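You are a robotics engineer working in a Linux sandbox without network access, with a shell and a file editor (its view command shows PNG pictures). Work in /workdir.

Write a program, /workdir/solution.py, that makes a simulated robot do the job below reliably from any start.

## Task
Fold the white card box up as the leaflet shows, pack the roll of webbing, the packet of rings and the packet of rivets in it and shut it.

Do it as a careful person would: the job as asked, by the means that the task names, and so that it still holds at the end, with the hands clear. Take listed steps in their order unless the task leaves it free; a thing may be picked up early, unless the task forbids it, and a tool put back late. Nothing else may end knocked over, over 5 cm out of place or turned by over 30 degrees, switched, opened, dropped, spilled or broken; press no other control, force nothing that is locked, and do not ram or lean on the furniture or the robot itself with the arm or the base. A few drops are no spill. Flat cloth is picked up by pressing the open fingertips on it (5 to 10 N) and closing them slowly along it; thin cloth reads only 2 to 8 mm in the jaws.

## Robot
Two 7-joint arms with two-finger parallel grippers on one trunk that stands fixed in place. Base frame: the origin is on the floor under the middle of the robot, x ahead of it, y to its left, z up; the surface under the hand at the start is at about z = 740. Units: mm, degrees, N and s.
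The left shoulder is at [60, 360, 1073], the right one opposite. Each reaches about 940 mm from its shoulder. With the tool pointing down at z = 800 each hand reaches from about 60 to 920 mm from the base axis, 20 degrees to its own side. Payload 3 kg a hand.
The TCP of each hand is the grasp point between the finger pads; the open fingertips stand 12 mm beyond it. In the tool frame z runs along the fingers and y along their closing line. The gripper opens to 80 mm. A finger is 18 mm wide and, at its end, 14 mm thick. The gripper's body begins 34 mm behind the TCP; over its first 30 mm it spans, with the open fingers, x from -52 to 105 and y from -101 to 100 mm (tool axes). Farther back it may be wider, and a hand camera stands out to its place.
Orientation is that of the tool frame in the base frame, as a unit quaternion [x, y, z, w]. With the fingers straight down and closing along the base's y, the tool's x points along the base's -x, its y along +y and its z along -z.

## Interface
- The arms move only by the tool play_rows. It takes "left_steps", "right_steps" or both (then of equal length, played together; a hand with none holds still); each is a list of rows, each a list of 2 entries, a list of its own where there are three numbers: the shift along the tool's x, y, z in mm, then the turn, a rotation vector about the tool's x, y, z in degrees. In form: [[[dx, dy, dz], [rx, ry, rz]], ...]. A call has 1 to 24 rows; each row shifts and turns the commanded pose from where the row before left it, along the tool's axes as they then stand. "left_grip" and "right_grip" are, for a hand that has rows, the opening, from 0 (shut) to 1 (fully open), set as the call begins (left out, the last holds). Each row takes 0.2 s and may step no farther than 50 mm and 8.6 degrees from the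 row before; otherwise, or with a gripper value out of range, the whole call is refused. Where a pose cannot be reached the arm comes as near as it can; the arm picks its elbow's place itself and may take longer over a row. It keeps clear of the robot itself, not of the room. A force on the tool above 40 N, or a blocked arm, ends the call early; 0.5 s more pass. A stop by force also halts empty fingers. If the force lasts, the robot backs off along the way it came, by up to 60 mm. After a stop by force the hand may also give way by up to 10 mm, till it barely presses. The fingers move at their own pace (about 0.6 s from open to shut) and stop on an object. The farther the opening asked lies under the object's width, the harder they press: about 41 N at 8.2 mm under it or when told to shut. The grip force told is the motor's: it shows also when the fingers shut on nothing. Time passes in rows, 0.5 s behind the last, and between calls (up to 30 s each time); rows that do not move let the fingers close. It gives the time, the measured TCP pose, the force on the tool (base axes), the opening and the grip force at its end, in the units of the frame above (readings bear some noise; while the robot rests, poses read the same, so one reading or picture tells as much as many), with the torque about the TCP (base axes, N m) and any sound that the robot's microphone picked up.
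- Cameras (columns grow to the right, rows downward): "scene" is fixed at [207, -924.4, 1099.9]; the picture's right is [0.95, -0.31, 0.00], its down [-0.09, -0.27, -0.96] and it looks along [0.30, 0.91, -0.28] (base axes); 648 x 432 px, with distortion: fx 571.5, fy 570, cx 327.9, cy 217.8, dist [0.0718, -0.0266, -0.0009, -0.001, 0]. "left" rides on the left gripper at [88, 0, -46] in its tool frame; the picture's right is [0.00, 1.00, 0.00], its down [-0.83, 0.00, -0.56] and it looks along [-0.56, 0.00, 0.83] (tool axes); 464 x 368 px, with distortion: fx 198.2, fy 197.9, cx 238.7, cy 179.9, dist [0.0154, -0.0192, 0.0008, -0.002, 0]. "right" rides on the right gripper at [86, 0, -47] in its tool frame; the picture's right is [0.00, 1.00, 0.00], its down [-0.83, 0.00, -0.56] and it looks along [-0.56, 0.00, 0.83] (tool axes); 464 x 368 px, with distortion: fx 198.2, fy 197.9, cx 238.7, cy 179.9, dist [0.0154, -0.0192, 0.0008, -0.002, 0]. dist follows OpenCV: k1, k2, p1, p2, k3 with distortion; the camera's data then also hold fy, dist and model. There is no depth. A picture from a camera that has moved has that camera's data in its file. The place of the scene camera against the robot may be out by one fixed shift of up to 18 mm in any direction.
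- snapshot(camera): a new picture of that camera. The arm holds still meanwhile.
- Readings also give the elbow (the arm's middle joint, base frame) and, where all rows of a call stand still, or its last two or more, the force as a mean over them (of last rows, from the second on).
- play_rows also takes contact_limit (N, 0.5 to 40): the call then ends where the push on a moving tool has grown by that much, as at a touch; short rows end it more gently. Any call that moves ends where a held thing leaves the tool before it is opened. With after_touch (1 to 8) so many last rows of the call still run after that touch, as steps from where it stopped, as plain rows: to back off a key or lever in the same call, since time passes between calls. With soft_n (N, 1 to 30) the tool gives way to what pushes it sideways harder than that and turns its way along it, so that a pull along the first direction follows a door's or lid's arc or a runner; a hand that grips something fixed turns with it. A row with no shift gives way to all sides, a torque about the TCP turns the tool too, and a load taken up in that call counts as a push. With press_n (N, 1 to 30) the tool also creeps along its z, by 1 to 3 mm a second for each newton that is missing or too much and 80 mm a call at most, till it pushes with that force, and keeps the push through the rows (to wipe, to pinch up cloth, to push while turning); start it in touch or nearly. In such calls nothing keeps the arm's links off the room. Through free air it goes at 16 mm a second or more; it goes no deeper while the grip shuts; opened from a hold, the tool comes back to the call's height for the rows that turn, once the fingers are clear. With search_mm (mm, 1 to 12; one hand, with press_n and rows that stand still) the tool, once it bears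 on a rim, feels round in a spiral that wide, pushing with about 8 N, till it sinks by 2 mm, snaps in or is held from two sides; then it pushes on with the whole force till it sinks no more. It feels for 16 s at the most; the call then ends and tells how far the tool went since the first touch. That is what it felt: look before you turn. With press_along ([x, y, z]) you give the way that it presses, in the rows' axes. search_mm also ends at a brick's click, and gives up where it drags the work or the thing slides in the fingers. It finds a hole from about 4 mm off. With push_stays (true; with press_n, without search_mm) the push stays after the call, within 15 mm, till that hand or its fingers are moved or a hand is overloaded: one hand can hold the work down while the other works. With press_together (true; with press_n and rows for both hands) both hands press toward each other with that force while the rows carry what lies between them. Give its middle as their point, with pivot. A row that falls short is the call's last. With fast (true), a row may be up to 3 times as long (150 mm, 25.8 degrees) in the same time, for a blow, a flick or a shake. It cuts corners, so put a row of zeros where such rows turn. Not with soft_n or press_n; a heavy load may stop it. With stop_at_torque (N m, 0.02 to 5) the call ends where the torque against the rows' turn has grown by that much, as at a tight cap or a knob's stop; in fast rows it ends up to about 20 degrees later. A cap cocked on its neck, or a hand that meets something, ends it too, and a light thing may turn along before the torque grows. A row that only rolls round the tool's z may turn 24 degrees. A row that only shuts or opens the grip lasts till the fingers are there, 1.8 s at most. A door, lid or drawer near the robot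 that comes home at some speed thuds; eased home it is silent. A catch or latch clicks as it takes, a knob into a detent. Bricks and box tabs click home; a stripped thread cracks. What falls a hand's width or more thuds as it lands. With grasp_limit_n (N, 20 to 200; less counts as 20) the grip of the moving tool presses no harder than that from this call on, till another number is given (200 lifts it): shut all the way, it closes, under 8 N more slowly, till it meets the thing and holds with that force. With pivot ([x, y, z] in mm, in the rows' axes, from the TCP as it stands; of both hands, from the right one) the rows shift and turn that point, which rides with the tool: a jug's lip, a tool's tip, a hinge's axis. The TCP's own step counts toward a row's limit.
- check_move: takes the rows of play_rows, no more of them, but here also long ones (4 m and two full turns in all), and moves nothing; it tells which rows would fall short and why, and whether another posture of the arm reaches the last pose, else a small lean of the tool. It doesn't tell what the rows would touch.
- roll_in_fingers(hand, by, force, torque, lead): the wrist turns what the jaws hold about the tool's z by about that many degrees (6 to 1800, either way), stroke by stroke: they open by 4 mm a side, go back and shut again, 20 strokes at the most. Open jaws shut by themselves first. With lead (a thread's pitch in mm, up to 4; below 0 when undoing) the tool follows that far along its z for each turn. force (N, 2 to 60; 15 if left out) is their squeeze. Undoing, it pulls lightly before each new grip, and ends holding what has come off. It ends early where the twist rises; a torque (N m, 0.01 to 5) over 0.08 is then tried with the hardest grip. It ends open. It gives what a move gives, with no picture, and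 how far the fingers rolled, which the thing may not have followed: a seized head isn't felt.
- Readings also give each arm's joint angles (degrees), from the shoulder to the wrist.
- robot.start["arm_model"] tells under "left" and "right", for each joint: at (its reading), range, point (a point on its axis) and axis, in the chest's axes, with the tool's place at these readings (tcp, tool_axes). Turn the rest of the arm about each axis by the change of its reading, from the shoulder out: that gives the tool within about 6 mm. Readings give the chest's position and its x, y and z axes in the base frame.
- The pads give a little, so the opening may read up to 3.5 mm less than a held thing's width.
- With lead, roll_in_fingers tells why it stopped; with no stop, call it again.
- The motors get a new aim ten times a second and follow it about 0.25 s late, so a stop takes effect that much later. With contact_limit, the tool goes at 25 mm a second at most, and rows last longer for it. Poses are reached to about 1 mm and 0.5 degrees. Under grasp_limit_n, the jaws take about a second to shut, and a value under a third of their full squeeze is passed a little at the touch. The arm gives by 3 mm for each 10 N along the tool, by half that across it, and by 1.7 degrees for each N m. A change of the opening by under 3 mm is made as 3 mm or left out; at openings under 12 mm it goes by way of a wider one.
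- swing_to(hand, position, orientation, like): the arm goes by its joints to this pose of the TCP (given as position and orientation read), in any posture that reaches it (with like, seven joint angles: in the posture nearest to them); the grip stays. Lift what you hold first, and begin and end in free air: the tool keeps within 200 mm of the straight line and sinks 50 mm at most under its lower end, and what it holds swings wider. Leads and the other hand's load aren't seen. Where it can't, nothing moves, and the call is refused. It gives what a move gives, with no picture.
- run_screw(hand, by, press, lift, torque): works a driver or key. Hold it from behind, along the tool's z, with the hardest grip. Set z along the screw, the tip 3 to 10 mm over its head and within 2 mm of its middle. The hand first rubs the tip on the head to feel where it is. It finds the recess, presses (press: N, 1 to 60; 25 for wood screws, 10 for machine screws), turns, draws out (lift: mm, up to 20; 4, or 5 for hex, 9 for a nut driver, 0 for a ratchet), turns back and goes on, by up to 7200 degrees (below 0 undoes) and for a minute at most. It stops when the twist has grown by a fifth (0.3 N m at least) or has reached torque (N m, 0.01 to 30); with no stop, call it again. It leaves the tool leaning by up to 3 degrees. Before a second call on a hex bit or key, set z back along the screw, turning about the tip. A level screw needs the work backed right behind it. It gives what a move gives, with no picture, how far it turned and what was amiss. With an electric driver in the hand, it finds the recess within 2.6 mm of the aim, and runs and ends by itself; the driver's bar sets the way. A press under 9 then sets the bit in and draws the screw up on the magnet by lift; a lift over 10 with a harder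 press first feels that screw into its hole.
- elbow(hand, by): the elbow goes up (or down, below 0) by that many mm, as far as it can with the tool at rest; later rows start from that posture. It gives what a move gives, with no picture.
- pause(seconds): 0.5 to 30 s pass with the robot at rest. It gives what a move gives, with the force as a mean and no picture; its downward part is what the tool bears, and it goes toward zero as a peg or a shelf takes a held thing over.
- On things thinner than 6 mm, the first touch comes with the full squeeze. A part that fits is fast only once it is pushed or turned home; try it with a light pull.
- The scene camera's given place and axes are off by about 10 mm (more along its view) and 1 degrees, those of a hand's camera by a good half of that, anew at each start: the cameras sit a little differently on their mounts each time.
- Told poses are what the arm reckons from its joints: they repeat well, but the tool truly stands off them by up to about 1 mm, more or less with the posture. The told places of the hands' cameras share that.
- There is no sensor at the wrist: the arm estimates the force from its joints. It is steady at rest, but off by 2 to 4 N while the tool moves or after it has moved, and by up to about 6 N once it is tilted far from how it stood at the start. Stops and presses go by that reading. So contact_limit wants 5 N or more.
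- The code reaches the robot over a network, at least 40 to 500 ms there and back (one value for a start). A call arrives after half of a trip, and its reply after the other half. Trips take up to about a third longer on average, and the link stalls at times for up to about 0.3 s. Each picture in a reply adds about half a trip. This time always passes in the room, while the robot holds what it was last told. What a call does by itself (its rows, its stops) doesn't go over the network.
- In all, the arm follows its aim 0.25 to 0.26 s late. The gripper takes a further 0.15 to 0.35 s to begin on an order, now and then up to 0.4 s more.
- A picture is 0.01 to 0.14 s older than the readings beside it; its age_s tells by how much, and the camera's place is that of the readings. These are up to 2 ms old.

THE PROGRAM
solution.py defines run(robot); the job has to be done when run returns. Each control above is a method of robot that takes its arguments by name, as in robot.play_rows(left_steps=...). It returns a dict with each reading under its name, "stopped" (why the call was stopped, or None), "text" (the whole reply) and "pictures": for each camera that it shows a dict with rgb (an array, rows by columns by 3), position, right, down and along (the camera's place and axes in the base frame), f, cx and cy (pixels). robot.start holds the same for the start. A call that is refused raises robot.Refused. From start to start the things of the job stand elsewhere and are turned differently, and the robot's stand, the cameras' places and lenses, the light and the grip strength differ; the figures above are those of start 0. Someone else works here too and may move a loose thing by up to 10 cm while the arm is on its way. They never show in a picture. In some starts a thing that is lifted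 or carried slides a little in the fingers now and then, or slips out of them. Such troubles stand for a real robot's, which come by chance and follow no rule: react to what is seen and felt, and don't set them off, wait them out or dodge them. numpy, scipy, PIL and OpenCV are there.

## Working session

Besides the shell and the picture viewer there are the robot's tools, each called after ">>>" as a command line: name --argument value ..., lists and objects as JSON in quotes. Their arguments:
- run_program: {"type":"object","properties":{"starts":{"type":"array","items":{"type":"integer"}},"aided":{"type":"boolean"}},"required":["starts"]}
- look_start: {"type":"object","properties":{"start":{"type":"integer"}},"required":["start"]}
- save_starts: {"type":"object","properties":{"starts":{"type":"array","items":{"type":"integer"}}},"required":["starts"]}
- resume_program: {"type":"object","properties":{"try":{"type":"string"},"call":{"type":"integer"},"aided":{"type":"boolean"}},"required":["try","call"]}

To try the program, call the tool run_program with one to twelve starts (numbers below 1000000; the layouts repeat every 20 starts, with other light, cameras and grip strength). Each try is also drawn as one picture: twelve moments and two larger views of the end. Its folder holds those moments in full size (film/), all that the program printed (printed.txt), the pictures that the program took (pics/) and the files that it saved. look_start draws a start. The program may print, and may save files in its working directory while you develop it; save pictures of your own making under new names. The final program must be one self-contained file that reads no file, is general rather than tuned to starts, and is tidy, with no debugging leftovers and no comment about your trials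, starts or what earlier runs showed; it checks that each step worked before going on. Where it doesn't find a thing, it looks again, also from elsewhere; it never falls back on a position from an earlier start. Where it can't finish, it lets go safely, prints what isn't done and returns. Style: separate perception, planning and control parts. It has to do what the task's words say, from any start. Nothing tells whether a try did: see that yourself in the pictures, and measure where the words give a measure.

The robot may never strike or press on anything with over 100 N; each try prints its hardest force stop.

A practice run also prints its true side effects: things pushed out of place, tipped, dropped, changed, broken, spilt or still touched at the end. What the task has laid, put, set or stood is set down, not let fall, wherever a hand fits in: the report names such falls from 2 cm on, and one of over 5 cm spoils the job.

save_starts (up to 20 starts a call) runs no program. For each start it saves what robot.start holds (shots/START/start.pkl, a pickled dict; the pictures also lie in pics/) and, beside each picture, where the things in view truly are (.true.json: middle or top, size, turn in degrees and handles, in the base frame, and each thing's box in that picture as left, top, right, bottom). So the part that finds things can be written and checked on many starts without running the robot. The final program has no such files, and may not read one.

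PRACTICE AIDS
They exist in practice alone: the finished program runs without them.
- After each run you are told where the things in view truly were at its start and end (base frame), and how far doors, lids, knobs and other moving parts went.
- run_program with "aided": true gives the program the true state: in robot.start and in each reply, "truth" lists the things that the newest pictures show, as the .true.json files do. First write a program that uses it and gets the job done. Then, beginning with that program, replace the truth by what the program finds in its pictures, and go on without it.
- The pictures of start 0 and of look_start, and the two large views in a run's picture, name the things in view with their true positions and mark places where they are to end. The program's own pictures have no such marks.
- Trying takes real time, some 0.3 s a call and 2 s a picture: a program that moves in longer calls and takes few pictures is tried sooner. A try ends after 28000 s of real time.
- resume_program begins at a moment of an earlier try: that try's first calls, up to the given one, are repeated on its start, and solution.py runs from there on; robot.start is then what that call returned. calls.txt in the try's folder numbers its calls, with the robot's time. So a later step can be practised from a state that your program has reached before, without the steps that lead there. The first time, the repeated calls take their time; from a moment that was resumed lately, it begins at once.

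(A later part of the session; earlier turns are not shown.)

```bash
cd /workdir && ls && ls src dev && wc -l src/*
```

```text
__pycache__
dev
pics
runs
shots
sites
solution.py
src
src_bak_0010
src_bak_2140
src_bak_2225
src_bak_2340
src_final_0100
start0
view
dev:
arm.py
build.sh
cam.py
colstat.py
d1.py
d2.py
d3.py
d4.py
d5.py
dl.py
e1.py
e10.py
e11.py
e12.py
e13.py
e3.py
e4.py
e5.py
e6.py
e7.py
e8.py
e9.py
e9a.py
e_catch.py
e_latch.py
e_latch2.py
e_rest.py
e_tip.py
e_unfold.py
feas.py
feas2.py
feas3.py
final_0100.py
fl.sh
geo.py
harness.py
lg.sh
lib0.py
lib1.py
mk.sh
ops.py
p1.py
p2.py
p3.py
p4.py
p5.py
p6.py
pt.py
s1.py
sites.py
sub.py
t1.py
t10.py
t11.py
t12.py
t2.py
t3.py
t4.py
t5.py
t6.py
t7.py
t8.py
t9.py
vw.py

src:
a_base.py
b_model.py
c_percept.py
d_plan.py
e_control.py
f_job.py
g_run.py
   152 src/a_base.py
   139 src/b_model.py
   409 src/c_percept.py
   614 src/d_plan.py
   243 src/e_control.py
   634 src/f_job.py
    37 src/g_run.py
  2228 total
```

```bash
cd /workdir && cat src/a_base.py src/b_model.py
```

```text
"""Fold a card mailer box, pack three things in it and shut it.

Everything is reckoned in the work frame: the base frame with z counted from the table, mirrored
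when needed so that the lid lies on the side of the hand called LEFT.  A hand's pose is the vector
[x, y, z, turn, lean_x, lean_y]: the TCP, the bearing of the tool's x (the camera's side) and the
lean of the hand's back.  Units are mm, degrees and N.
"""
import re
from contextlib import contextmanager
from dataclasses import dataclass, field, replace
from functools import partial
from itertools import product

import cv2
import numpy as np
from scipy import ndimage
from scipy.optimize import least_squares
from scipy.spatial.transform import Rotation

# ======================================================================================
# Geometry
# ======================================================================================

LEFT, RIGHT = "left", "right"
HANDS = (LEFT, RIGHT)
TABLE_Z = 740.0
TIP, PALM = np.array([0.0, 0.0, 12.0]), np.array([0.0, 0.0, -34.0])
FINGER_WIDTH, FINGER_THICKNESS, WIDE_OPEN = 18.0, 14.0, 80.0
SHOULDER = {LEFT: np.array([60.0, 360.0]), RIGHT: np.array([60.0, -360.0])}
SHOULDER_HEIGHT, WRIST_BEHIND_TCP = 333.0, 207.0
LEAST_TURN = {LEFT: -80.0, RIGHT: 80.0}


def sin(degrees):
    return np.sin(np.radians(degrees))


def cos(degrees):
    return np.cos(np.radians(degrees))


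def heading(degrees):
    return np.array([cos(degrees), sin(degrees)])


def bearing(vector):
    return np.degrees(np.arctan2(vector[1], vector[0]))


def unit(vector):
    return np.asarray(vector, float) / np.linalg.norm(vector)


def wrap(degrees, period=360.0):
    return (degrees + period / 2) % period - period / 2


def rotation(vector):
    return Rotation.from_rotvec(np.radians(vector)).as_matrix()


def attitude(pose):
    """The tool's axes, as columns, at a pose."""
    turn, lean_x, lean_y = pose[3:]
    return rotation([-lean_y, lean_x, 0]) @ rotation([0, 0, turn - 180]) @ np.diag([-1.0, 1, -1])


def tool_point(pose, point=TIP):
    return pose[:3] + attitude(pose) @ point


def shifted(pose, shift):
    return pose + np.r_[shift, 0, 0, 0]


def at_height(pose, z):
    return np.r_[pose[:2], z, pose[3:]]


def leant(pose, lean):
    """The pose leant farther, about the fingertips."""
    turned = pose + np.r_[0, 0, 0, 0, lean]
    return shifted(turned, tool_point(pose) - tool_point(turned))


def densify(ways, mm, degrees):
    """Cut ways of equal length, each beginning where its hand stands, into short steps that keep pace."""
    moments = np.swapaxes(ways, 0, 1)
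    poses = []
    for start, step in zip(moments, np.diff(moments, axis=0)):
        size = max(np.linalg.norm(step[:, :3], axis=1).max() / mm, 1.05 * np.linalg.norm(step[:, 3:], axis=1).max() / degrees)
        count = max(1, int(np.ceil(size - 1e-6)))
        poses += [start + step * k / count for k in range(1, count + 1)]
    return np.swapaxes(poses, 0, 1)


def other(hand):
    return LEFT if hand == RIGHT else RIGHT


def turn_for(hand, direction):
    """The wrist turn that gives this bearing within the hand's range."""
    return LEAST_TURN[hand] + (direction - LEAST_TURN[hand]) % 360


@dataclass(frozen=True)
class Frame:
    """A place on or over the table and a turn about the vertical."""
    x: float = 0.0
    y: float = 0.0
    yaw: float = 0.0
    z: float = 0.0

    @property
    def origin(self):
        return np.array([self.x, self.y, self.z])

    @property
    def axes(self):
        return rotation([0, 0, self.yaw])

    def to_work(self, points):
        points = np.asarray(points, float)
        n = points.shape[-1]
        return points @ self.axes[:n, :n].T + self.origin[:n]

    def to_local(self, points):
        points = np.asarray(points, float)
        n = points.shape[-1]
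        return (points - self.origin[:n]) @ self.axes[:n, :n]

    def distance(self, frame):
        return np.linalg.norm(self.origin - frame.origin)

    def carry(self, inner):
        """A frame that is given within this one, in work coordinates."""
        x, y, z = self.to_work(inner.origin)
        return Frame(x, y, self.yaw + inner.yaw, z)

    def pose(self, place, turn, lean=(0, 0), point=TIP):
        """The hand's pose that puts a point of the tool at a place, all given in this frame."""
        pose = np.r_[0, 0, 0, turn + self.yaw, self.axes[:2, :2] @ np.asarray(lean, float)]
        pose[:3] = self.to_work(place) - attitude(pose) @ np.asarray(point, float)
        return pose


class Trouble(Exception):
    """A step did not go as planned; it may be tried again after a new look."""


class GiveUp(Exception):
    """The job cannot be finished."""


# ======================================================================================
# The box and the things to pack
# ======================================================================================
# The box's own frame has its origin under the middle of the base and y toward the lid; +x is the
# side far from the robot.  A crease's angle is 0 while flat and 90 in the finished box.  The base's
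# own angle tells how far the box is tipped up about the back wall's crease.

CARD = 2.8
FAR, NEAR = 1, -1
WALL_DEPTH, RIM_DEPTH, INNER_DEPTH, LID_DEPTH, TUCK_DEPTH = 51.0, 7.0, 50.0, 163.0, 42.5
SIDE_HINGE, EAR_HINGE, WING_HINGE = 91.5, 83.2, 87.0
FRONT_HINGE, BACK_HINGE = -86.6, 86.6
RIM_HINGE = FRONT_HINGE - WALL_DEPTH
INNER_HINGE = RIM_HINGE - RIM_DEPTH
LID_HINGE = BACK_HINGE + WALL_DEPTH
FLAP_HINGE = LID_HINGE + LID_DEPTH
WALL_TOP, DOUBLE_WALL = 54.0, 9.5
FRONT_CREASES, LID_CREASES, ROCKER = ("front wall", "rim", "inner wall"), ("back wall", "lid"), ("base", "back wall")
SHUT = {"back wall": 88.0, "lid": 92.0, "flap": 88.0}


def part(sign, name):
    return ("far " if sign == FAR else "near ") + name


@dataclass(frozen=True)
class Panel:
    parent: str
    hinge: tuple
    axis: tuple
    outline: list


def cut_pattern():
    def whole(half):
        return half + [(-x, y) for x, y in reversed(half)]

    def strip(parent, hinge, end, root_width, end_width):
        return Panel(parent, (0, hinge), (np.sign(end - hinge), 0), whole([(root_width, hinge), (end_width, end)]))

    panels = {
        "base": strip("", BACK_HINGE, FRONT_HINGE, SIDE_HINGE, SIDE_HINGE),
        "front wall": strip("base", FRONT_HINGE, RIM_HINGE, 93, 93),
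        "rim": strip("front wall", RIM_HINGE, INNER_HINGE, 90, 90),
        "inner wall": strip("rim", INNER_HINGE, INNER_HINGE - INNER_DEPTH, 88.3, 85.8),
        "back wall": strip("base", BACK_HINGE, LID_HINGE, 92, 92),
        "lid": strip("back wall", LID_HINGE, FLAP_HINGE, WING_HINGE, WING_HINGE),
        "flap": strip("lid", FLAP_HINGE, FLAP_HINGE + TUCK_DEPTH, 81.5, 70.2),
    }
    for sign in (FAR, NEAR):
        side = part(sign, "side")
        for name, parent, hinge, axis, outline in (
            ("side", "base", (sign * SIDE_HINGE, 0), (0, -sign),
             [(SIDE_HINGE, -83.2), (142.6, -83.2), (142.6, 83.2), (SIDE_HINGE, 83.2)]),
            ("front ear", side, (0, -EAR_HINGE), (-1, 0),
             [(94, -144.3), (131, -144.3), (140.6, -124.6), (140.6, -83.2), (94, -83.2)]),
            ("back ear", side, (0, EAR_HINGE), (1, 0),
             [(94, 83.2), (140.6, 83.2), (140.6, 120.4), (131, 140.6), (94, 140.6)]),
            ("wing", "lid", (sign * WING_HINGE, 0), (0, -sign),
             [(87, 143.4), (104, 150), (118, 167.4), (129.6, 191.4), (129.6, 276.4), (87, 293.4)]),
            ("tab", "inner wall", (0, 0), (1, 0), [(33, -197.5), (67, -197.5), (67, -194.6), (33, -194.6)]),
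        ):
            panels[part(sign, name)] = Panel(parent, hinge, axis, [(sign * x, y) for x, y in outline])
    return panels


PANELS = cut_pattern()


@dataclass(frozen=True)
class Box:
    """Where the box lies and how far each crease is folded."""
    frame: Frame
    angles: dict = field(default_factory=dict)

    def angle(self, name):
        return self.angles.get(name, 0.0)

    def bent(self, angles):
        return Box(self.frame, {**self.angles, **angles})

    @property
    def tipped(self):
        return self.angle("base") > 25

    @property
    def loose(self):
        """The angles at which the tray or the lid hangs in the air, and which any touch may change a little."""
        return [name for name in ROCKER if self.angle(name) > 5]

    def placements(self):
        """For each panel the turn and shift that take flat-card points into the work frame."""
        placed = {"": (self.frame.axes, self.frame.origin)}
        for name, panel in PANELS.items():
            turn, shift = placed[panel.parent]
            if self.angle(name):
                fold = rotation(np.r_[panel.axis, 0] * self.angle(name))
                hinge = np.r_[panel.hinge, CARD / 2]
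                turn, shift = turn @ fold, turn @ (hinge - fold @ hinge) + shift
            placed[name] = turn, shift
        return placed

    def slabs(self):
        """For each panel the corners of its two faces."""
        placed = self.placements()
        return {name: np.array([[(x, y, z) for x, y in panel.outline] for z in (0, CARD)]) @ placed[name][0].T
                + placed[name][1] for name, panel in PANELS.items()}


@dataclass(frozen=True)
class Goods:
    """A thing to pack: its size, its colour against the table's wood and its berth in the box."""
    name: str
    length: float
    width: float
    height: float
    round: bool
    hue: tuple
    berth: Frame

    @property
    def radius(self):
        return np.linalg.norm(self.corners()[:, :2], axis=1).max()

    def corners(self):
        if self.round:
            ring = [(self.length / 2 * cos(a), self.width / 2 * sin(a)) for a in range(0, 360, 15)]
        else:
            ring = [(a * self.length / 2, b * self.width / 2) for a, b in ((1, 1), (-1, 1), (-1, -1), (1, -1))]
        return np.array([(x, y, z) for z in (0, self.height) for x, y in ring])


GOODS = (
    Goods("roll of webbing", 52, 52, 20, True, (0.65, 0.26), Frame(-40, -9)),
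    Goods("packet of rings", 80, 46, 20, False, (-0.6, 0.0), Frame(0, 52)),
    Goods("packet of rivets", 62, 40, 20, False, (0.08, -0.83), Frame(38, -22)),
)
```

```bash
cd /workdir && sed -n 1,330p src/d_plan.py
```

```text
# ======================================================================================
# Planning: where to work
# ======================================================================================

TRAVEL_HEIGHT, TIPPED_HEADROOM, LID_HEADROOM = 110.0, 205.0, 260.0
VIEW_HEIGHT, CLOSE_VIEW_HEIGHT = 250.0, 140.0
SURVEY_XS = (430, 630, 330, 530)
WORK_Y, WORK_YAW = -105.0, -10.0
LEAST_REACH, EASY_REACH, MOST_REACH = 285.0, 350.0, 790.0
GRAZE = 8.0


def rectangle(x, y):
    return np.array([(x[0], y[0]), (x[1], y[0]), (x[1], y[1]), (x[0], y[1])], float)


# In the box's frame: where card or fingers come down to the table, and where the hands' bodies pass.
FINGER_ZONE = (rectangle((-180, 180), (-170, 300)), rectangle((-95, 95), (-205, 350)), rectangle((-22, 22), (-300, 385)))
HAND_ZONE = (rectangle((-250, 175), (-200, 330)), rectangle((-110, 110), (-350, 450)))
BODY_ZONE = rectangle((-SIDE_HINGE, SIDE_HINGE), (FRONT_HINGE, FLAP_HINGE))
NEAR_SIDE_ZONE = rectangle((-260, 150), (-140, 140))
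BLANK_OUTLINE = np.vstack([panel.outline for panel in PANELS.values()])


def rim_points(polygon, spacing=12.0):
    return np.vstack([np.linspace(a, b, int(np.linalg.norm(b - a) / spacing) + 2)
                      for a, b in zip(polygon, np.roll(polygon, -1, axis=0))])


class Site:
    """The free room on the table, from the first pictures: whatever is not wood, blank or goods is in the way."""

    def __init__(self, views, box, sightings):
        self.map = TableMap(views)
        wood = ndimage.binary_opening(self.map.wood, np.ones((3, 3)))
        labels, _ = ndimage.label(ndimage.binary_dilation(wood, iterations=3))
        wood &= labels == np.bincount(labels[wood]).argmax()
        seen = self.map.points[wood][:, :2]
        table = self.map.footprint([np.vstack([seen, seen + [600, 0]])])
        movable = self.grown([c for c in box.slabs().values()], 12) | self.grown([s.corners() for s in sightings], 28)
        clutter = ndimage.binary_erosion(table, iterations=3, border_value=1) & ~self.map.wood & ~movable
        clutter = ndimage.binary_opening(clutter, np.ones((3, 3)))
        self._room = self.signed_distance(clutter)
        self._support = -self.signed_distance(table)

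    def signed_distance(self, mask):
        if not mask.any():
            return np.full(mask.shape, 1e3)
        return self.map.CELL * (ndimage.distance_transform_edt(~mask) - ndimage.distance_transform_edt(mask))

    def grown(self, bodies, margin):
        return self.signed_distance(self.map.footprint(bodies)) < margin

    def _value(self, image, points):
        cells = self.map.cells(points)
        return ndimage.map_coordinates(image, [cells[..., 1], cells[..., 0]], order=1, mode="nearest")

    def room(self, points):
        """Distance to the nearest thing that must stay where it is."""
        return self._value(self._room, points)

    def support(self, points):
        """Distance in from the table's edge."""
        return self._value(self._support, points)

    def distance_to(self, bodies, points):
        return self._value(self.signed_distance(self.map.footprint(bodies)), points)


def reach(hand, frame, spot):
    return np.linalg.norm(frame.to_work(spot) - SHOULDER[hand])


@dataclass(frozen=True, eq=False)
class Station:
    """What a kind of work asks of the box's place, in the box's frame.

    The hands have to reach `spots` and need `room`, `ground` has to be cleared of the goods, and the
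    `lane` along which these are carried has to lie over the table.
    """
    spots: tuple
    room: tuple = HAND_ZONE
    ground: tuple = FINGER_ZONE
    lane: tuple = ((0, 0),)


# Behind the raised lid, along its near side, and in over the side wall.
LANE = ((-160, 385), (-160, 45))

NEAR_WORK = Station(((LEFT, (-150, 245)), (RIGHT, (-137, -66)), (RIGHT, (0, -250)), (RIGHT, (100, 221))))
FAR_TRAY_WORK = Station(((LEFT, (120, 80)), (RIGHT, (0, -205))),
                        HAND_ZONE + (rectangle((0, 252), (-90, 90)), rectangle((0, 205), (-200, 200))))
FAR_WING_WORK = Station(((RIGHT, (152, 242)),), HAND_ZONE + (rectangle((0, 240), (190, 275)),))
TIPPING = Station(((RIGHT, (-92, -52)), (RIGHT, (-92, 415))), (rectangle((-200, 135), (-170, 350)),), ())
PACKING = Station(((LEFT, LANE[0]), (LEFT, (45, -30)), (RIGHT, (0, -190))), (rectangle((-265, 105), (-350, 480)),),
                  (rectangle((-180, 180), (-110, 360)),), LANE)


def choose_stations(site):
    """For each kind of work a place on the table with room for the hands and an easy reach; one for all if it will do."""
    frames = [Frame(x, WORK_Y + dy, WORK_YAW + turn) for x in range(340, 720, 5) for dy in (35, 15, 0, -15, -35, -60, -90, -120)
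              for turn in (-5, 0, 5)]

    def best(station, favourite):
        hands = np.vstack([rim_points(zone) for zone in station.room])

        def cost(frame):
            room = site.room(frame.to_work(hands)).min()
            support = site.support(frame.to_work(BODY_ZONE)).min()
            overhang = max(0, 20 - support, 35 - site.support(frame.to_work(station.lane)).min())
            reaches = np.array([reach(hand, frame, spot) for hand, spot in station.spots])
            strain = (0.3 * (EASY_REACH - reaches).clip(0) + (LEAST_REACH - reaches).clip(0) + 5 * (reaches - MOST_REACH).clip(0)).sum()
            return (max(0, 12 - room) ** 2 + 0.5 * max(0, 30 - room) + 0.2 * overhang ** 2 + 0.3 * max(0, 70 - support)
                    + strain + 0.1 * abs(frame.x - 480) + 0.5 * abs(frame.y - WORK_Y) + 3 * abs(frame.yaw - WORK_YAW)
                    - 25 * (frame == favourite))

        return min(frames, key=cost)

    near = best(NEAR_WORK, None)
    return {NEAR_WORK: near, **{station: best(station, near) for station in (FAR_TRAY_WORK, FAR_WING_WORK, TIPPING, PACKING)}}


def first_crease(frame):
    """The near side, with the hands' parts chosen so that the arms do not cross."""
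    return NEAR_SIDE.swapped() if frame.yaw > 0 else NEAR_SIDE


def choose_first_place(site, start):
    """The nearest place at which both hands can fold the blank's near side without turning it."""
    crease = first_crease(start)

    def cost(frame):
        room = min(site.room(frame.to_work(rim_points(NEAR_SIDE_ZONE))).min(), site.room(frame.to_work(BLANK_OUTLINE)).min() + 10)
        support = site.support(frame.to_work([(-135, -15), (-135, 15)])).min()
        cramp = LEAST_REACH + 15 - reach(crease.hand, frame, (-165, 50 * outward(crease.hand)))
        shortfall = max(0, 15 - room) + max(0, -support) + max(0, cramp) + max(0, abs(frame.y) - 115) + max(0, frame.x - 700)
        return 5 * shortfall + abs(start.to_local(frame.origin)).sum()

    return min((start.carry(Frame(dx, dy)) for dx in range(-100, 101, 10) for dy in range(-250, 251, 10)), key=cost)


def plan_slide(site, start, goal):
    """The blank's places on the way to the goal, bowed toward the robot where it would brush something."""
    def way(bow):
        return [Frame(start.x + t * (goal.x - start.x) - bow * sin(180 * t), start.y + t * (goal.y - start.y),
                      start.yaw + t * (goal.yaw - start.yaw)) for t in np.linspace(0, 1, 9)]

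    def room(frames):
        return min(site.room(frame.to_work(BLANK_OUTLINE)).min() for frame in frames[1:])

    return max((way(bow) for bow in (0, 15, 30, 45)), key=lambda frames: min(room(frames), 15))


def needed_ground(frames, stations):
    """What must be free of loose things for moving the blank along these places and for folding it."""
    return ([frame.to_work(BLANK_OUTLINE) for frame in frames] + [frames[-1].to_work(rectangle((-180, 0), (-70, 70)))]
            + [place.to_work(zone) for station, place in stations.items() for zone in station.ground])


def in_the_way(site, sighting, ground):
    return site.distance_to(ground, rim_points(sighting.corners()[:, :2])).min() < 8


def hand_for(place):
    return LEFT if place.y > 0 else RIGHT


def choose_parking(site, sighting, ground, neighbours):
    """The nearest spot that is out of the way and leaves room for the hand."""
    spots = site.map.points[::2, ::2].reshape(-1, 3)
    radius = sighting.goods.radius
    reaches = np.array([np.linalg.norm(spots[:, :2] - SHOULDER[hand], axis=1) for hand in HANDS])
    shortfall = (np.maximum(0, radius + 25 - site.distance_to(ground, spots))
                 + np.maximum(0, radius + 45 - site.distance_to(neighbours, spots))
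                 + np.maximum(0, 125 - site.room(spots)) * 0.5 + np.maximum(0, radius + 25 - site.room(spots))
                 + np.maximum(0, radius + 15 - site.support(spots))
                 + np.maximum(0, reaches[HANDS.index(hand_for(sighting.frame))] - 680)
                 + np.maximum(0, EASY_REACH - reaches.min(axis=0)) * 0.5 + np.maximum(0, 290 - spots[:, 0]))
    return spots[np.argmin(20 * shortfall + np.linalg.norm(spots - sighting.frame.origin, axis=1))]


def within_walls(box, place):
    return bool((abs(box.frame.to_local(place[:2])) < [SIDE_HINGE, BACK_HINGE]).all())


def well_packed(box, sighting):
    """Whether the thing lies in the box, under the lid's height and clear of where the flap and the wings go."""
    x, y, z = box.frame.to_local(sighting.corners()).T
    return abs(x).max() < 82 and y.min() > -69 and y.max() < 86 and z.max() < 47


# ======================================================================================
# Planning: poses and paths of the hands
# ======================================================================================

def outward(hand):
    return 1 if hand == LEFT else -1


def uncramped(hand, pose):
    """The pose, leant away from the shoulder about the fingertips where the elbow would have to fold too far."""
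    wrist = tool_point(pose, np.array([0, 0, -WRIST_BEHIND_TCP]))
    away = wrist[:2] - SHOULDER[hand]
    span = np.interp(pose[2], [25, 120], [208, 240])
    lack = 95 + np.sqrt(max(0, span ** 2 - (wrist[2] - SHOULDER_HEIGHT) ** 2)) - np.linalg.norm(away)
    return leant(pose, np.degrees(max(0, lack) / (WRIST_BEHIND_TCP + TIP[2])) * unit(away))


def view_pose(place, turn, height, lean=18.0):
    """The pose whose camera stands over a place and looks nearly straight down."""
    direction = heading(turn)
    return Frame().pose(np.r_[np.asarray(place)[:2] - 72 * direction, height], turn, -lean * direction)


def rest_pose(hand):
    return Frame().pose([480, 360 * outward(hand), 200], 180)


def pressing(hand, pose, depth):
    """The aim that presses down from a pose with some 2.4 N for each millimetre of depth.

    The arm gives aslant, along the line to its shoulder; aiming the same way keeps the tips from skidding.
    """
    return shifted(pose, depth * np.r_[0.28 * unit(SHOULDER[hand] - pose[:2]), -1])


@dataclass(frozen=True)
class Prop:
    """Fingertips that hold the card down, in the box's frame; `edge` is the line across the tips that bears."""
    place: tuple
    turn: float
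    lean: tuple = (0, 0)
    gap: float = 70.0
    edge: float = 0.0
    level: float = CARD
    depth: float = 7.5
    brace: tuple = (0, 0)
    elbow_drop: float = 0.0

    def over(self, frame, height):
        return frame.pose([*self.place, self.level + height], self.turn, self.lean, TIP + [self.edge, 0, 0])

    def aim(self, hand, frame):
        return pressing(hand, shifted(self.over(frame, 0.2), frame.axes @ [*self.brace, 0]), self.depth)


@dataclass(frozen=True)
class Push:
    """The open fingers' sides push the flat blank by an edge, along the one of its axes on which the goal lies farther."""
    start: Frame
    goal: Frame

    @property
    def shift(self):
        x, y, _ = self.start.to_local(self.goal.origin)
        return np.array([x, 0.0] if abs(x) > abs(y) else [0.0, y])

    @property
    def contact(self):
        """The middle between the fingers as they meet the edge, in the box's frame."""
        direction = unit(self.shift)
        edge = BLANK_OUTLINE[np.argmin(BLANK_OUTLINE @ direction)] @ direction
        return (edge - FINGER_WIDTH / 2) * direction + [0, 30 * abs(direction[0])]

    @property
    def hand(self):
        return hand_for(self.start.carry(Frame(*(self.contact + self.shift / 2))))

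    def places(self):
        return [self.start.carry(Frame(*(t * self.shift))) for t in np.linspace(0, 1, 5)]

    def pose(self, along, z):
        turn = 180 if self.shift[0] else 180 - 90 * outward(self.hand)
        return self.start.pose([*(self.contact + along * unit(self.shift)), z], turn)

    def fingers(self):
        """The ground on which they come down."""
        pose = self.pose(-10, 0)
        return Frame(*pose[:2], pose[3]).to_work(rectangle((-12, 12), (-60, 60)))


def backed(pose, distance):
    """The pose drawn back along the fingers."""
    return shifted(pose, -distance * attitude(pose)[:, 2])


def wall_grip(hand, frame, tilt, y=0.0):
    """The fingers astride the near side wall, with the tray tipped up this far."""
    place = (BACK_HINGE - y) * heading(180 - tilt) + 26 * heading(90 - tilt) + [BACK_HINGE, CARD / 2]
    return frame.pose([-SIDE_HINGE - 1, *place], 180 - 90 * outward(hand), (0, tilt))


def tipping(frame, start, end):
    """The grip lies well forward, so that the hand stays clear of the table when the tray stands upright."""
    return [wall_grip(RIGHT, frame, tilt, -52) for tilt in np.linspace(start, end, int(abs(end - start) / 2) + 2)]


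def grasp_height(goods):
    """How far over its underside the fingertips take a thing; the palm has to stay over its top."""
    return max(9.0, goods.height - 34)


def grasp_pose(sighting, turn):
    return Frame().pose(np.r_[sighting.frame.origin[:2], grasp_height(sighting.goods)], turn)


def finger_spots(frame, goods, opening):
    """Outlines of the two fingers beside a thing that is held across its width."""
    return [frame.to_work(rectangle((-10, 10), (s * opening / 2, s * (opening / 2 + 20)))) for s in (-1, 1)]


def solid(bodies):
    """Points all through convex bodies that are given by their corners."""
    rims = [rim_points(corners.reshape(-1, 3)) for corners in bodies]
    return np.vstack([np.empty((0, 3))] + [rim + t * (rim.mean(axis=0) - rim) for rim in rims for t in np.linspace(0, 0.9, 5)])


def intrusion(hand, pose, points):
    """How high the points stand over the underside of the hand's body, where they lie within its outline."""
    pose = uncramped(hand, pose)
    x, y, z = ((points - pose[:3]) @ attitude(pose)).T
    within = ((abs(x) < 40) & (abs(y) < 108)) | ((x > -60) & (x < 118) & (abs(y) < 32))
    return (PALM[2] - z[within]).max(initial=-np.inf)


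def plan_grasp(site, hand, sighting, obstacles):
    """The wrist's turn for taking a thing across its width with the hand clear of its neighbours."""
    opening, points = min(WIDE_OPEN, sighting.goods.width + 24), solid(obstacles)
```

```bash
cd /workdir && sed -n 330,620p src/d_plan.py
```

```text
    opening, points = min(WIDE_OPEN, sighting.goods.width + 24), solid(obstacles)
    yaws = range(0, 360, 15) if sighting.goods.round else (sighting.frame.yaw, sighting.frame.yaw + 180)

    def cost(turn):
        frame = replace(sighting.frame, yaw=turn)
        fingers = np.vstack(finger_spots(frame, sighting.goods, opening))
        body = frame.to_work([(0, -101), (0, 101), (105, 0)])
        return (10 * max(0, 8 - min(site.distance_to(obstacles, fingers).min(), site.room(fingers).min()))
                + 100 * (intrusion(hand, grasp_pose(sighting, turn), points) > GRAZE)
                + max(0, 10 - site.room(body).min()) + 0.1 * abs(turn - 180 + 30 * outward(hand)))

    return min((turn_for(hand, yaw) for yaw in yaws), key=cost), opening


def choose_refuge(site, box, hand, pose):
    """The nearest place for the box at which its raised lid lets the hand come to this pose."""
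    points = solid(box.slabs().values())

    def cost(frame):
        body = frame.to_work(rim_points(BODY_ZONE))
        shortfall = max(0, 15 - site.room(body).min()) + max(0, 10 - site.support(body).min())
        blocked = intrusion(hand, pose, points + frame.origin - box.frame.origin) > GRAZE
        return 1000 * blocked + 20 * shortfall + frame.distance(box.frame)

    return min((box.frame.carry(Frame(dx, dy)) for dx in range(-75, 76, 25) for dy in range(-200, 1, 25)), key=cost)


def plan_carry(site, box, hand, goods, start, goal, obstacles):
    """The way from over one pose to over another that keeps the thing lowest, and over the table."""
    points, radius = solid(obstacles), max(goods.radius, goods.width / 2 + FINGER_THICKNESS) + 12

    def lift(pose):
        beneath = points[np.linalg.norm(points[:, :2] - pose[:2], axis=1) < radius, 2]
        walled = within_walls(box, pose) or site.room(pose[None])[0] < radius
        return max(15, WALL_TOP * walled + 12, beneath.max(initial=0) + 12, intrusion(hand, pose, points) + 10)

    def lifted(stops):
        way = np.vstack([start, densify([[start, *stops, goal]], 15, 8)[0]])
        return [shifted(pose, [0, 0, z]) for pose, z in zip(way, ndimage.maximum_filter1d([lift(pose) for pose in way], 3))]

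    def cost(way):
        way = np.array(way)
        return (way[:, 2] + 15 * (25 - site.support(way)).clip(0)).sum()

    def over(place, pose):
        return np.r_[box.frame.to_work(place), pose[2:]]

    middle = (start + goal) / 2
    x, y = box.frame.to_local(start[:2])
    lane = [over((x, max(y, LANE[0][1])), start), *(over(place, goal) for place in LANE)]
    choices = ([np.r_[min(start[0], goal[0]), middle[1:]]], lane[2:], lane[1:], lane)
    return min(map(lifted, choices), key=cost)


# ======================================================================================
# Planning: the folds
# ======================================================================================
# Card springs back to some 0.6 of the angle that it was bent to, so each crease is bent far over.

@dataclass(frozen=True)
class Crease:
    """How a flat panel is raised: bent to `peak`, it has to stay at `least` or more.

    `hinge` lies in the box's frame, with x out over the panel.
    """
    name: str
    hand: str
    hinge: Frame
    depth: float
    holder: Prop
    bite_turn: float = -90.0
    bite_to: float = 57.0
    stroke_at: float = 0.0
    stroke_lean: float = 0.0
    peak: float = 0.0
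    dwell: float = 0.0
    least: float = 0.0

    def swapped(self):
        """The mirror image of this fold, in which the hands change parts."""
        (x, y), hinge = self.holder.place, self.hinge
        return replace(self, hand=other(self.hand), hinge=Frame(hinge.x, -hinge.y, 360 - hinge.yaw),
                       holder=replace(self.holder, place=(x, -y), turn=360 - self.holder.turn),
                       bite_turn=-self.bite_turn, stroke_at=-self.stroke_at, stroke_lean=-self.stroke_lean)


def lateral_crease(sign, name, hinge, depth, holder_y, stroke_at, peak, dwell, least):
    """A panel on the far or near side; the hands lean apart so that the forearms pass each other."""
    far = sign == FAR
    holder = Prop((-42 * sign, holder_y), 180 if far else 360, (-16 * sign, 0), brace=(1.3 * sign, 0), edge=9,
                  elbow_drop=0 if far else 20)
    return Crease(part(sign, name), RIGHT if far else LEFT, Frame(sign * hinge[0], hinge[1], 360 if far else 180), depth,
                  holder, stroke_at=stroke_at, stroke_lean=-12, peak=peak, dwell=dwell, least=least)


FAR_SIDE, NEAR_SIDE = (lateral_crease(sign, "side", (SIDE_HINGE, -12 * sign), 51.1, 30 * sign, -38, 166, 4, 81)
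                       for sign in (FAR, NEAR))
FAR_WING = lateral_crease(FAR, "wing", (WING_HINGE, 242), 42.6, 263, -14, 169, 0, 86)
NEAR_WING = lateral_crease(NEAR, "wing", (WING_HINGE, 264), 42.6, 221, -10, 169, 0, 86)
FLAP = Crease("flap", LEFT, Frame(0, FLAP_HINGE, 90), TUCK_DEPTH, Prop((0, 165), 270), bite_turn=90, peak=148, least=72)
INNER_WALL = Crease("inner wall", RIGHT, Frame(0, -141, 270), 53.6, Prop((0, 121), 90, (0, 10), edge=9), bite_to=68)
BITE, BITE_GIVE, BITE_BELOW = 7.0, 1.2, 15.0


def bite_pose(crease, hinge, reach, z):
    """The shut fingers' back toward the hinge, with its lowest edge at this reach and height."""
    return hinge.pose([reach, 0, z], crease.bite_turn, (-3, 0), [0, -FINGER_THICKNESS * sin(crease.bite_turn), TIP[2]])


def plan_bite(crease, hinge):
    """Friction on its edge lifts the flat panel while the finger aims along an arc inside that edge."""
    radius, top = crease.depth - BITE, crease.bite_to
    arc = [bite_pose(crease, hinge, *(radius * heading(a) + 0.5 * heading(a - 90) + [-BITE_GIVE, CARD / 2]))
           for a in np.arange(3, top + 1, 3)]
    clear = crease.depth * sin(top) + 8
    return arc, [bite_pose(crease, hinge, reach, clear) for reach in (crease.depth * cos(top) + 3, crease.depth + 8)]


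def plan_stroke(crease, hinge, angle, peak):
    """The fingers' side gets behind the raised panel and lays it over.  Gives the way in, over and out."""
    def pose(reach, z, lean=0.0):
        aside = crease.stroke_lean * np.clip((z - 3) / 25, 0, 1)
        return hinge.pose([reach, crease.stroke_at, z], 0, (lean, aside), [-FINGER_WIDTH / 2, 0, TIP[2]])

    depth, first = crease.depth + 0.5, np.clip(angle - 15, 25, 70)

    def height(a):
        return max(3, CARD / 2 + depth * sin(a) - np.interp(a, [25, 50, 90], [19, 16, 11]))

    way_in = [pose(depth * cos(first) + 13, z) for z in (depth + 12, height(first))]
    over = [pose(depth * cos(first) + 3, height(first))]
    over += [pose((depth - 2) * cos(a) + CARD / 2 * sin(a), height(a)) for a in np.arange(first, 90, 5)]
    over += [pose(*((depth - 11) * heading(a) + CARD / 2 * heading(a - 90) + [0, CARD / 2]), min(8, (a - 90) / 4))
             for a in [*np.arange(90, peak, 5), peak, peak, peak]]
    return way_in, over, over[-3::-3][1:5] + [pose(depth / 2, depth + 10)]


FRONT, BACK = -1, 1
EAR_HAND = {FRONT: RIGHT, BACK: LEFT}
EAR_HOLDER = {FRONT: Prop((0, 190), 90, (0, 12), edge=9), BACK: Prop((0, -165), 270, (0, -12), edge=9)}
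EAR_PEAK, EAR_REST = 171.0, 84.0


def ear_name(sign, end):
    return part(sign, "front ear" if end == FRONT else "back ear")


def plan_ear(frame, sign, end):
    """One finger of the open hand sweeps the ear in and goes back with it as it springs.  Gives the way in and the sweep."""
    hinge = np.array([sign * (SIDE_HINGE + 1), end * EAR_HINGE])

    def pose(angle, z=6.5):
        def along(a):
            return np.array([-sign * sin(a), end * cos(a)])

        wrist = np.clip(angle, 0, 90)
        standoff = CARD / 2 + FINGER_WIDTH / 2 * cos(angle - wrist) + FINGER_THICKNESS / 2 * abs(sin(angle - wrist))
        finger = hinge + 40 * along(angle) + standoff * along(angle - 90)
        place = finger - (WIDE_OPEN + FINGER_THICKNESS) / 2 * along(wrist)
        return frame.pose([*place, z], 180 - 90 * end + sign * end * (wrist - 90))

    aside = frame.axes @ [16 * sign, 0, 0]
    way_in = [shifted(pose(-30, TRAVEL_HEIGHT), aside), shifted(pose(-30), aside), pose(-30)]
    sweep = [*np.arange(-20, 0, 10), *np.arange(0, 91, 7.5), *np.arange(100, EAR_PEAK, 8), *[EAR_PEAK] * 3,
             *np.arange(EAR_PEAK - 10, 82, -8)]
    return way_in, [pose(a) for a in sweep] + [pose(82), pose(82, 80)]


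FRONT_STATES = ((0, 0, 0), (0, 3, 10), (0, 5, 23), (0, 50, 5), (4, 3, 52), (8, 8, 35), (22, 9, 38), (45, 6, 35), (48, 10, 60),
                (52, 25, 72), (52, 40, 74), (90, 80, 100))


class FrontRoll:
    """Raising the front wall and rolling the inner wall over the ears.  Places are (out from the crease, height)."""
    GAP, LIFT, RELEASE = 56.0, 84.0, 50.0
    # The opening, how far inside the wall the inner pad stands, and its height.
    PINCH = ((46, 19, 46), (36, 19.5, 43), (27, 20, 40), (21, 19.6, 37), (16, 14.6, 33), (11, 9.6, 31), (5, 7.1, 29))

    def __init__(self, inner_hinge):
        self.frame = inner_hinge.carry(Frame(INNER_WALL.hinge.y - FRONT_HINGE))

    def pose(self, place, gap, thickness=0.0):
        return self.frame.pose([place[0], 0, place[1]], -90, point=[0, gap / 2 + thickness, TIP[2]])

    @staticmethod
    def on_inner_wall(front, total, along):
        """A point on its outer face when the front wall and the inner wall stand at these angles to the table."""
        rim = front + np.interp(total - front, [0, 45, 65, 115, 140], [0, 10, 16, 18, 28])
        return (WALL_DEPTH * heading(front) + RIM_DEPTH * heading(rim) + along * heading(total)
                + CARD / 2 * heading(total - 90) + [0, CARD / 2])

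    def by_outer_pad(self, place, gap=WIDE_OPEN, lean=0.0):
        return self.frame.pose([place[0], 0, place[1]], -90, (lean, 0), [0, -gap / 2, TIP[2]])

    def held(self, front):
        """The fingers on both faces of the inner wall, when the front wall stands at this angle."""
        lean = front / 4
        out, z = (WALL_DEPTH + RIM_DEPTH - 0.3) * heading(front + 1.5) + 19 * heading(90 + lean)
        return self.frame.pose([out, 0, z + CARD / 2], -90, (-lean, 0))

    def reaching(self, front):
        """The outer pad lifts the inner wall by its edge, so far that shutting the fingers stands it up."""
        edge = WALL_DEPTH + RIM_DEPTH + INNER_DEPTH
        places = ((edge + 8, 110), (edge + 8, 8), (edge - 3, 8), (96, 21), (85, 31))
        return [self.by_outer_pad(place, self.GAP) for place in places] + [self.held(front)]

    def lifting(self, start, end):
        return [self.held(front) for front in np.linspace(start, end, int(abs(end - start) / 3) + 2)]

    def rolling(self):
        """The inner finger's back lays the inner wall over; the other finger stays outside the front wall."""
        by_back = [(75, 120), (75, 72)] + [self.on_inner_wall(front, total, 37)
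                                           for front, total in ((41, 108), (52, 128), (61, 148), (68, 166), (73, 180))]
        return ([self.pose(place, self.GAP, FINGER_THICKNESS) for place in by_back]
                + [self.pose(self.on_inner_wall(front, total, 24), self.GAP) for front, total in ((77, 195), (82, 210))])

    def catching(self):
        """For walls that have sprung back half way: the outer finger stands them up, the inner one stays over them."""
        return [self.by_outer_pad(place, lean=15) for place in ((48, 110), (48, 36), (30, 36), (14, 43), (3, 49))]

    def straddling(self):
        """For a wall that stands but has not latched."""
        return [self.pose((-22, z), self.GAP) for z in (110, 68, 46)]

    def pinching(self, caught=False):
        """Poses and openings that bring the two walls together."""
        closing = [(self.by_outer_pad((3, z), gap, lean), gap)
                   for gap, z, lean in ((70, 50, 15), (60, 50, 15), (52, 50, 15), (46, 50, 11), (41, 49, 4), (34, 45, 0))]
        pinch = [(self.pose((-inside, z), max(gap, 8.5)), gap) for gap, inside, z in self.PINCH]
        return closing + pinch[2:] if caught else pinch

    def astride(self, depth, lean=0.0):
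        """The fingers on both sides of the double wall, and the palm aimed `depth` under its rim."""
        return pressing(RIGHT, self.frame.pose([-4.5, 0, 58], -90, (-lean, 0), PALM), depth)

    def centre(self, lag):
        """Give in to the wall's sideways push, which only adds to the friction on the pads."""
        off = (lag @ self.frame.axes)[0]
        self.frame = self.frame.carry(Frame(0.7 * off if abs(off) > 1 else 0.0))


UPRIGHT, TIPPED_REST = 93.0, 42.0
ROCKER_STATES = [dict(zip(ROCKER, (tilt, back))) for back in range(0, 60, 3) for tilt in {0, back}]
LID_STATES = ((0, 0), (6, 0), (12, 0), (18, 1), (24, 3), (30, 8), (40, 18), (47, 30), (50, 42), (56, 52), (68, 62), (80, 72), (87, 82))
RIM_HOLDER = Prop((0, -88), 270, (0, -35), gap=76, edge=5, level=50.5, depth=5.5)


class LidWay:
    """One hand gets behind the lid and lays it over; the other tucks the flap in."""
    # Back wall, lid, how far from the lid's crease the finger bears, and the finger's lean.
    RAISING = ((50, 32, 140, 30), (55, 38, 100, 30), (72, 38, 90, 20), (88, 38, 89, 12), (91, 45, 89, 12), (91, 52, 89, 12))

    def __init__(self, box):
        self.frame = box.frame
        self.angles = [box.angle(name) for name in LID_CREASES]
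        self.slope = bearing(self.on_lid(*self.angles, LID_DEPTH) - [BACK_HINGE, CARD / 2])

    @staticmethod
    def on_lid(back, lid, along, out=0.0):
        total = back + lid
        return WALL_DEPTH * heading(back) + along * heading(total) + out * heading(total - 90) + [BACK_HINGE, CARD / 2]

    def finger(self, place, lean):
        return self.frame.pose([0, *place], 90, (0, lean), TIP - [FINGER_WIDTH / 2, 0, 0])

    def pushing(self, back, lid, along, lean=12):
        heel = FINGER_WIDTH * max(0, sin(back + lid + lean - 180))
        return self.finger(self.on_lid(back, lid, along, CARD / 2 + heel), lean)

    def raising(self):
        """From behind the lid as it stands, till it leans over the box."""
        def under_edge(back, lid, along=LID_DEPTH):
            return self.finger(self.on_lid(back, lid, along) - 20 * heading(60), 30)

        now = min(self.slope, 45)
        way = [under_edge(now - 2, 0, 190), under_edge(now - 2, 0, 172), under_edge(now + 1, 0, 160)]
        way += [under_edge(back, lid) for back, lid in ((22, 4), (32, 12), (40, 22)) if back + lid > now + 8]
        return way + [self.pushing(*stage) for stage in self.RAISING]

    def lowering(self, start, end):
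        return [self.pushing(90, lid, 89) for lid in np.linspace(start, end, 6)[1:]]

    def tucking(self, y):
        """The leading edges of the open fingertips, a little over the rim."""
        return self.frame.pose([0, y, 70], 270, (0, -30), TIP - [FINGER_WIDTH / 2, 0, 0])
```

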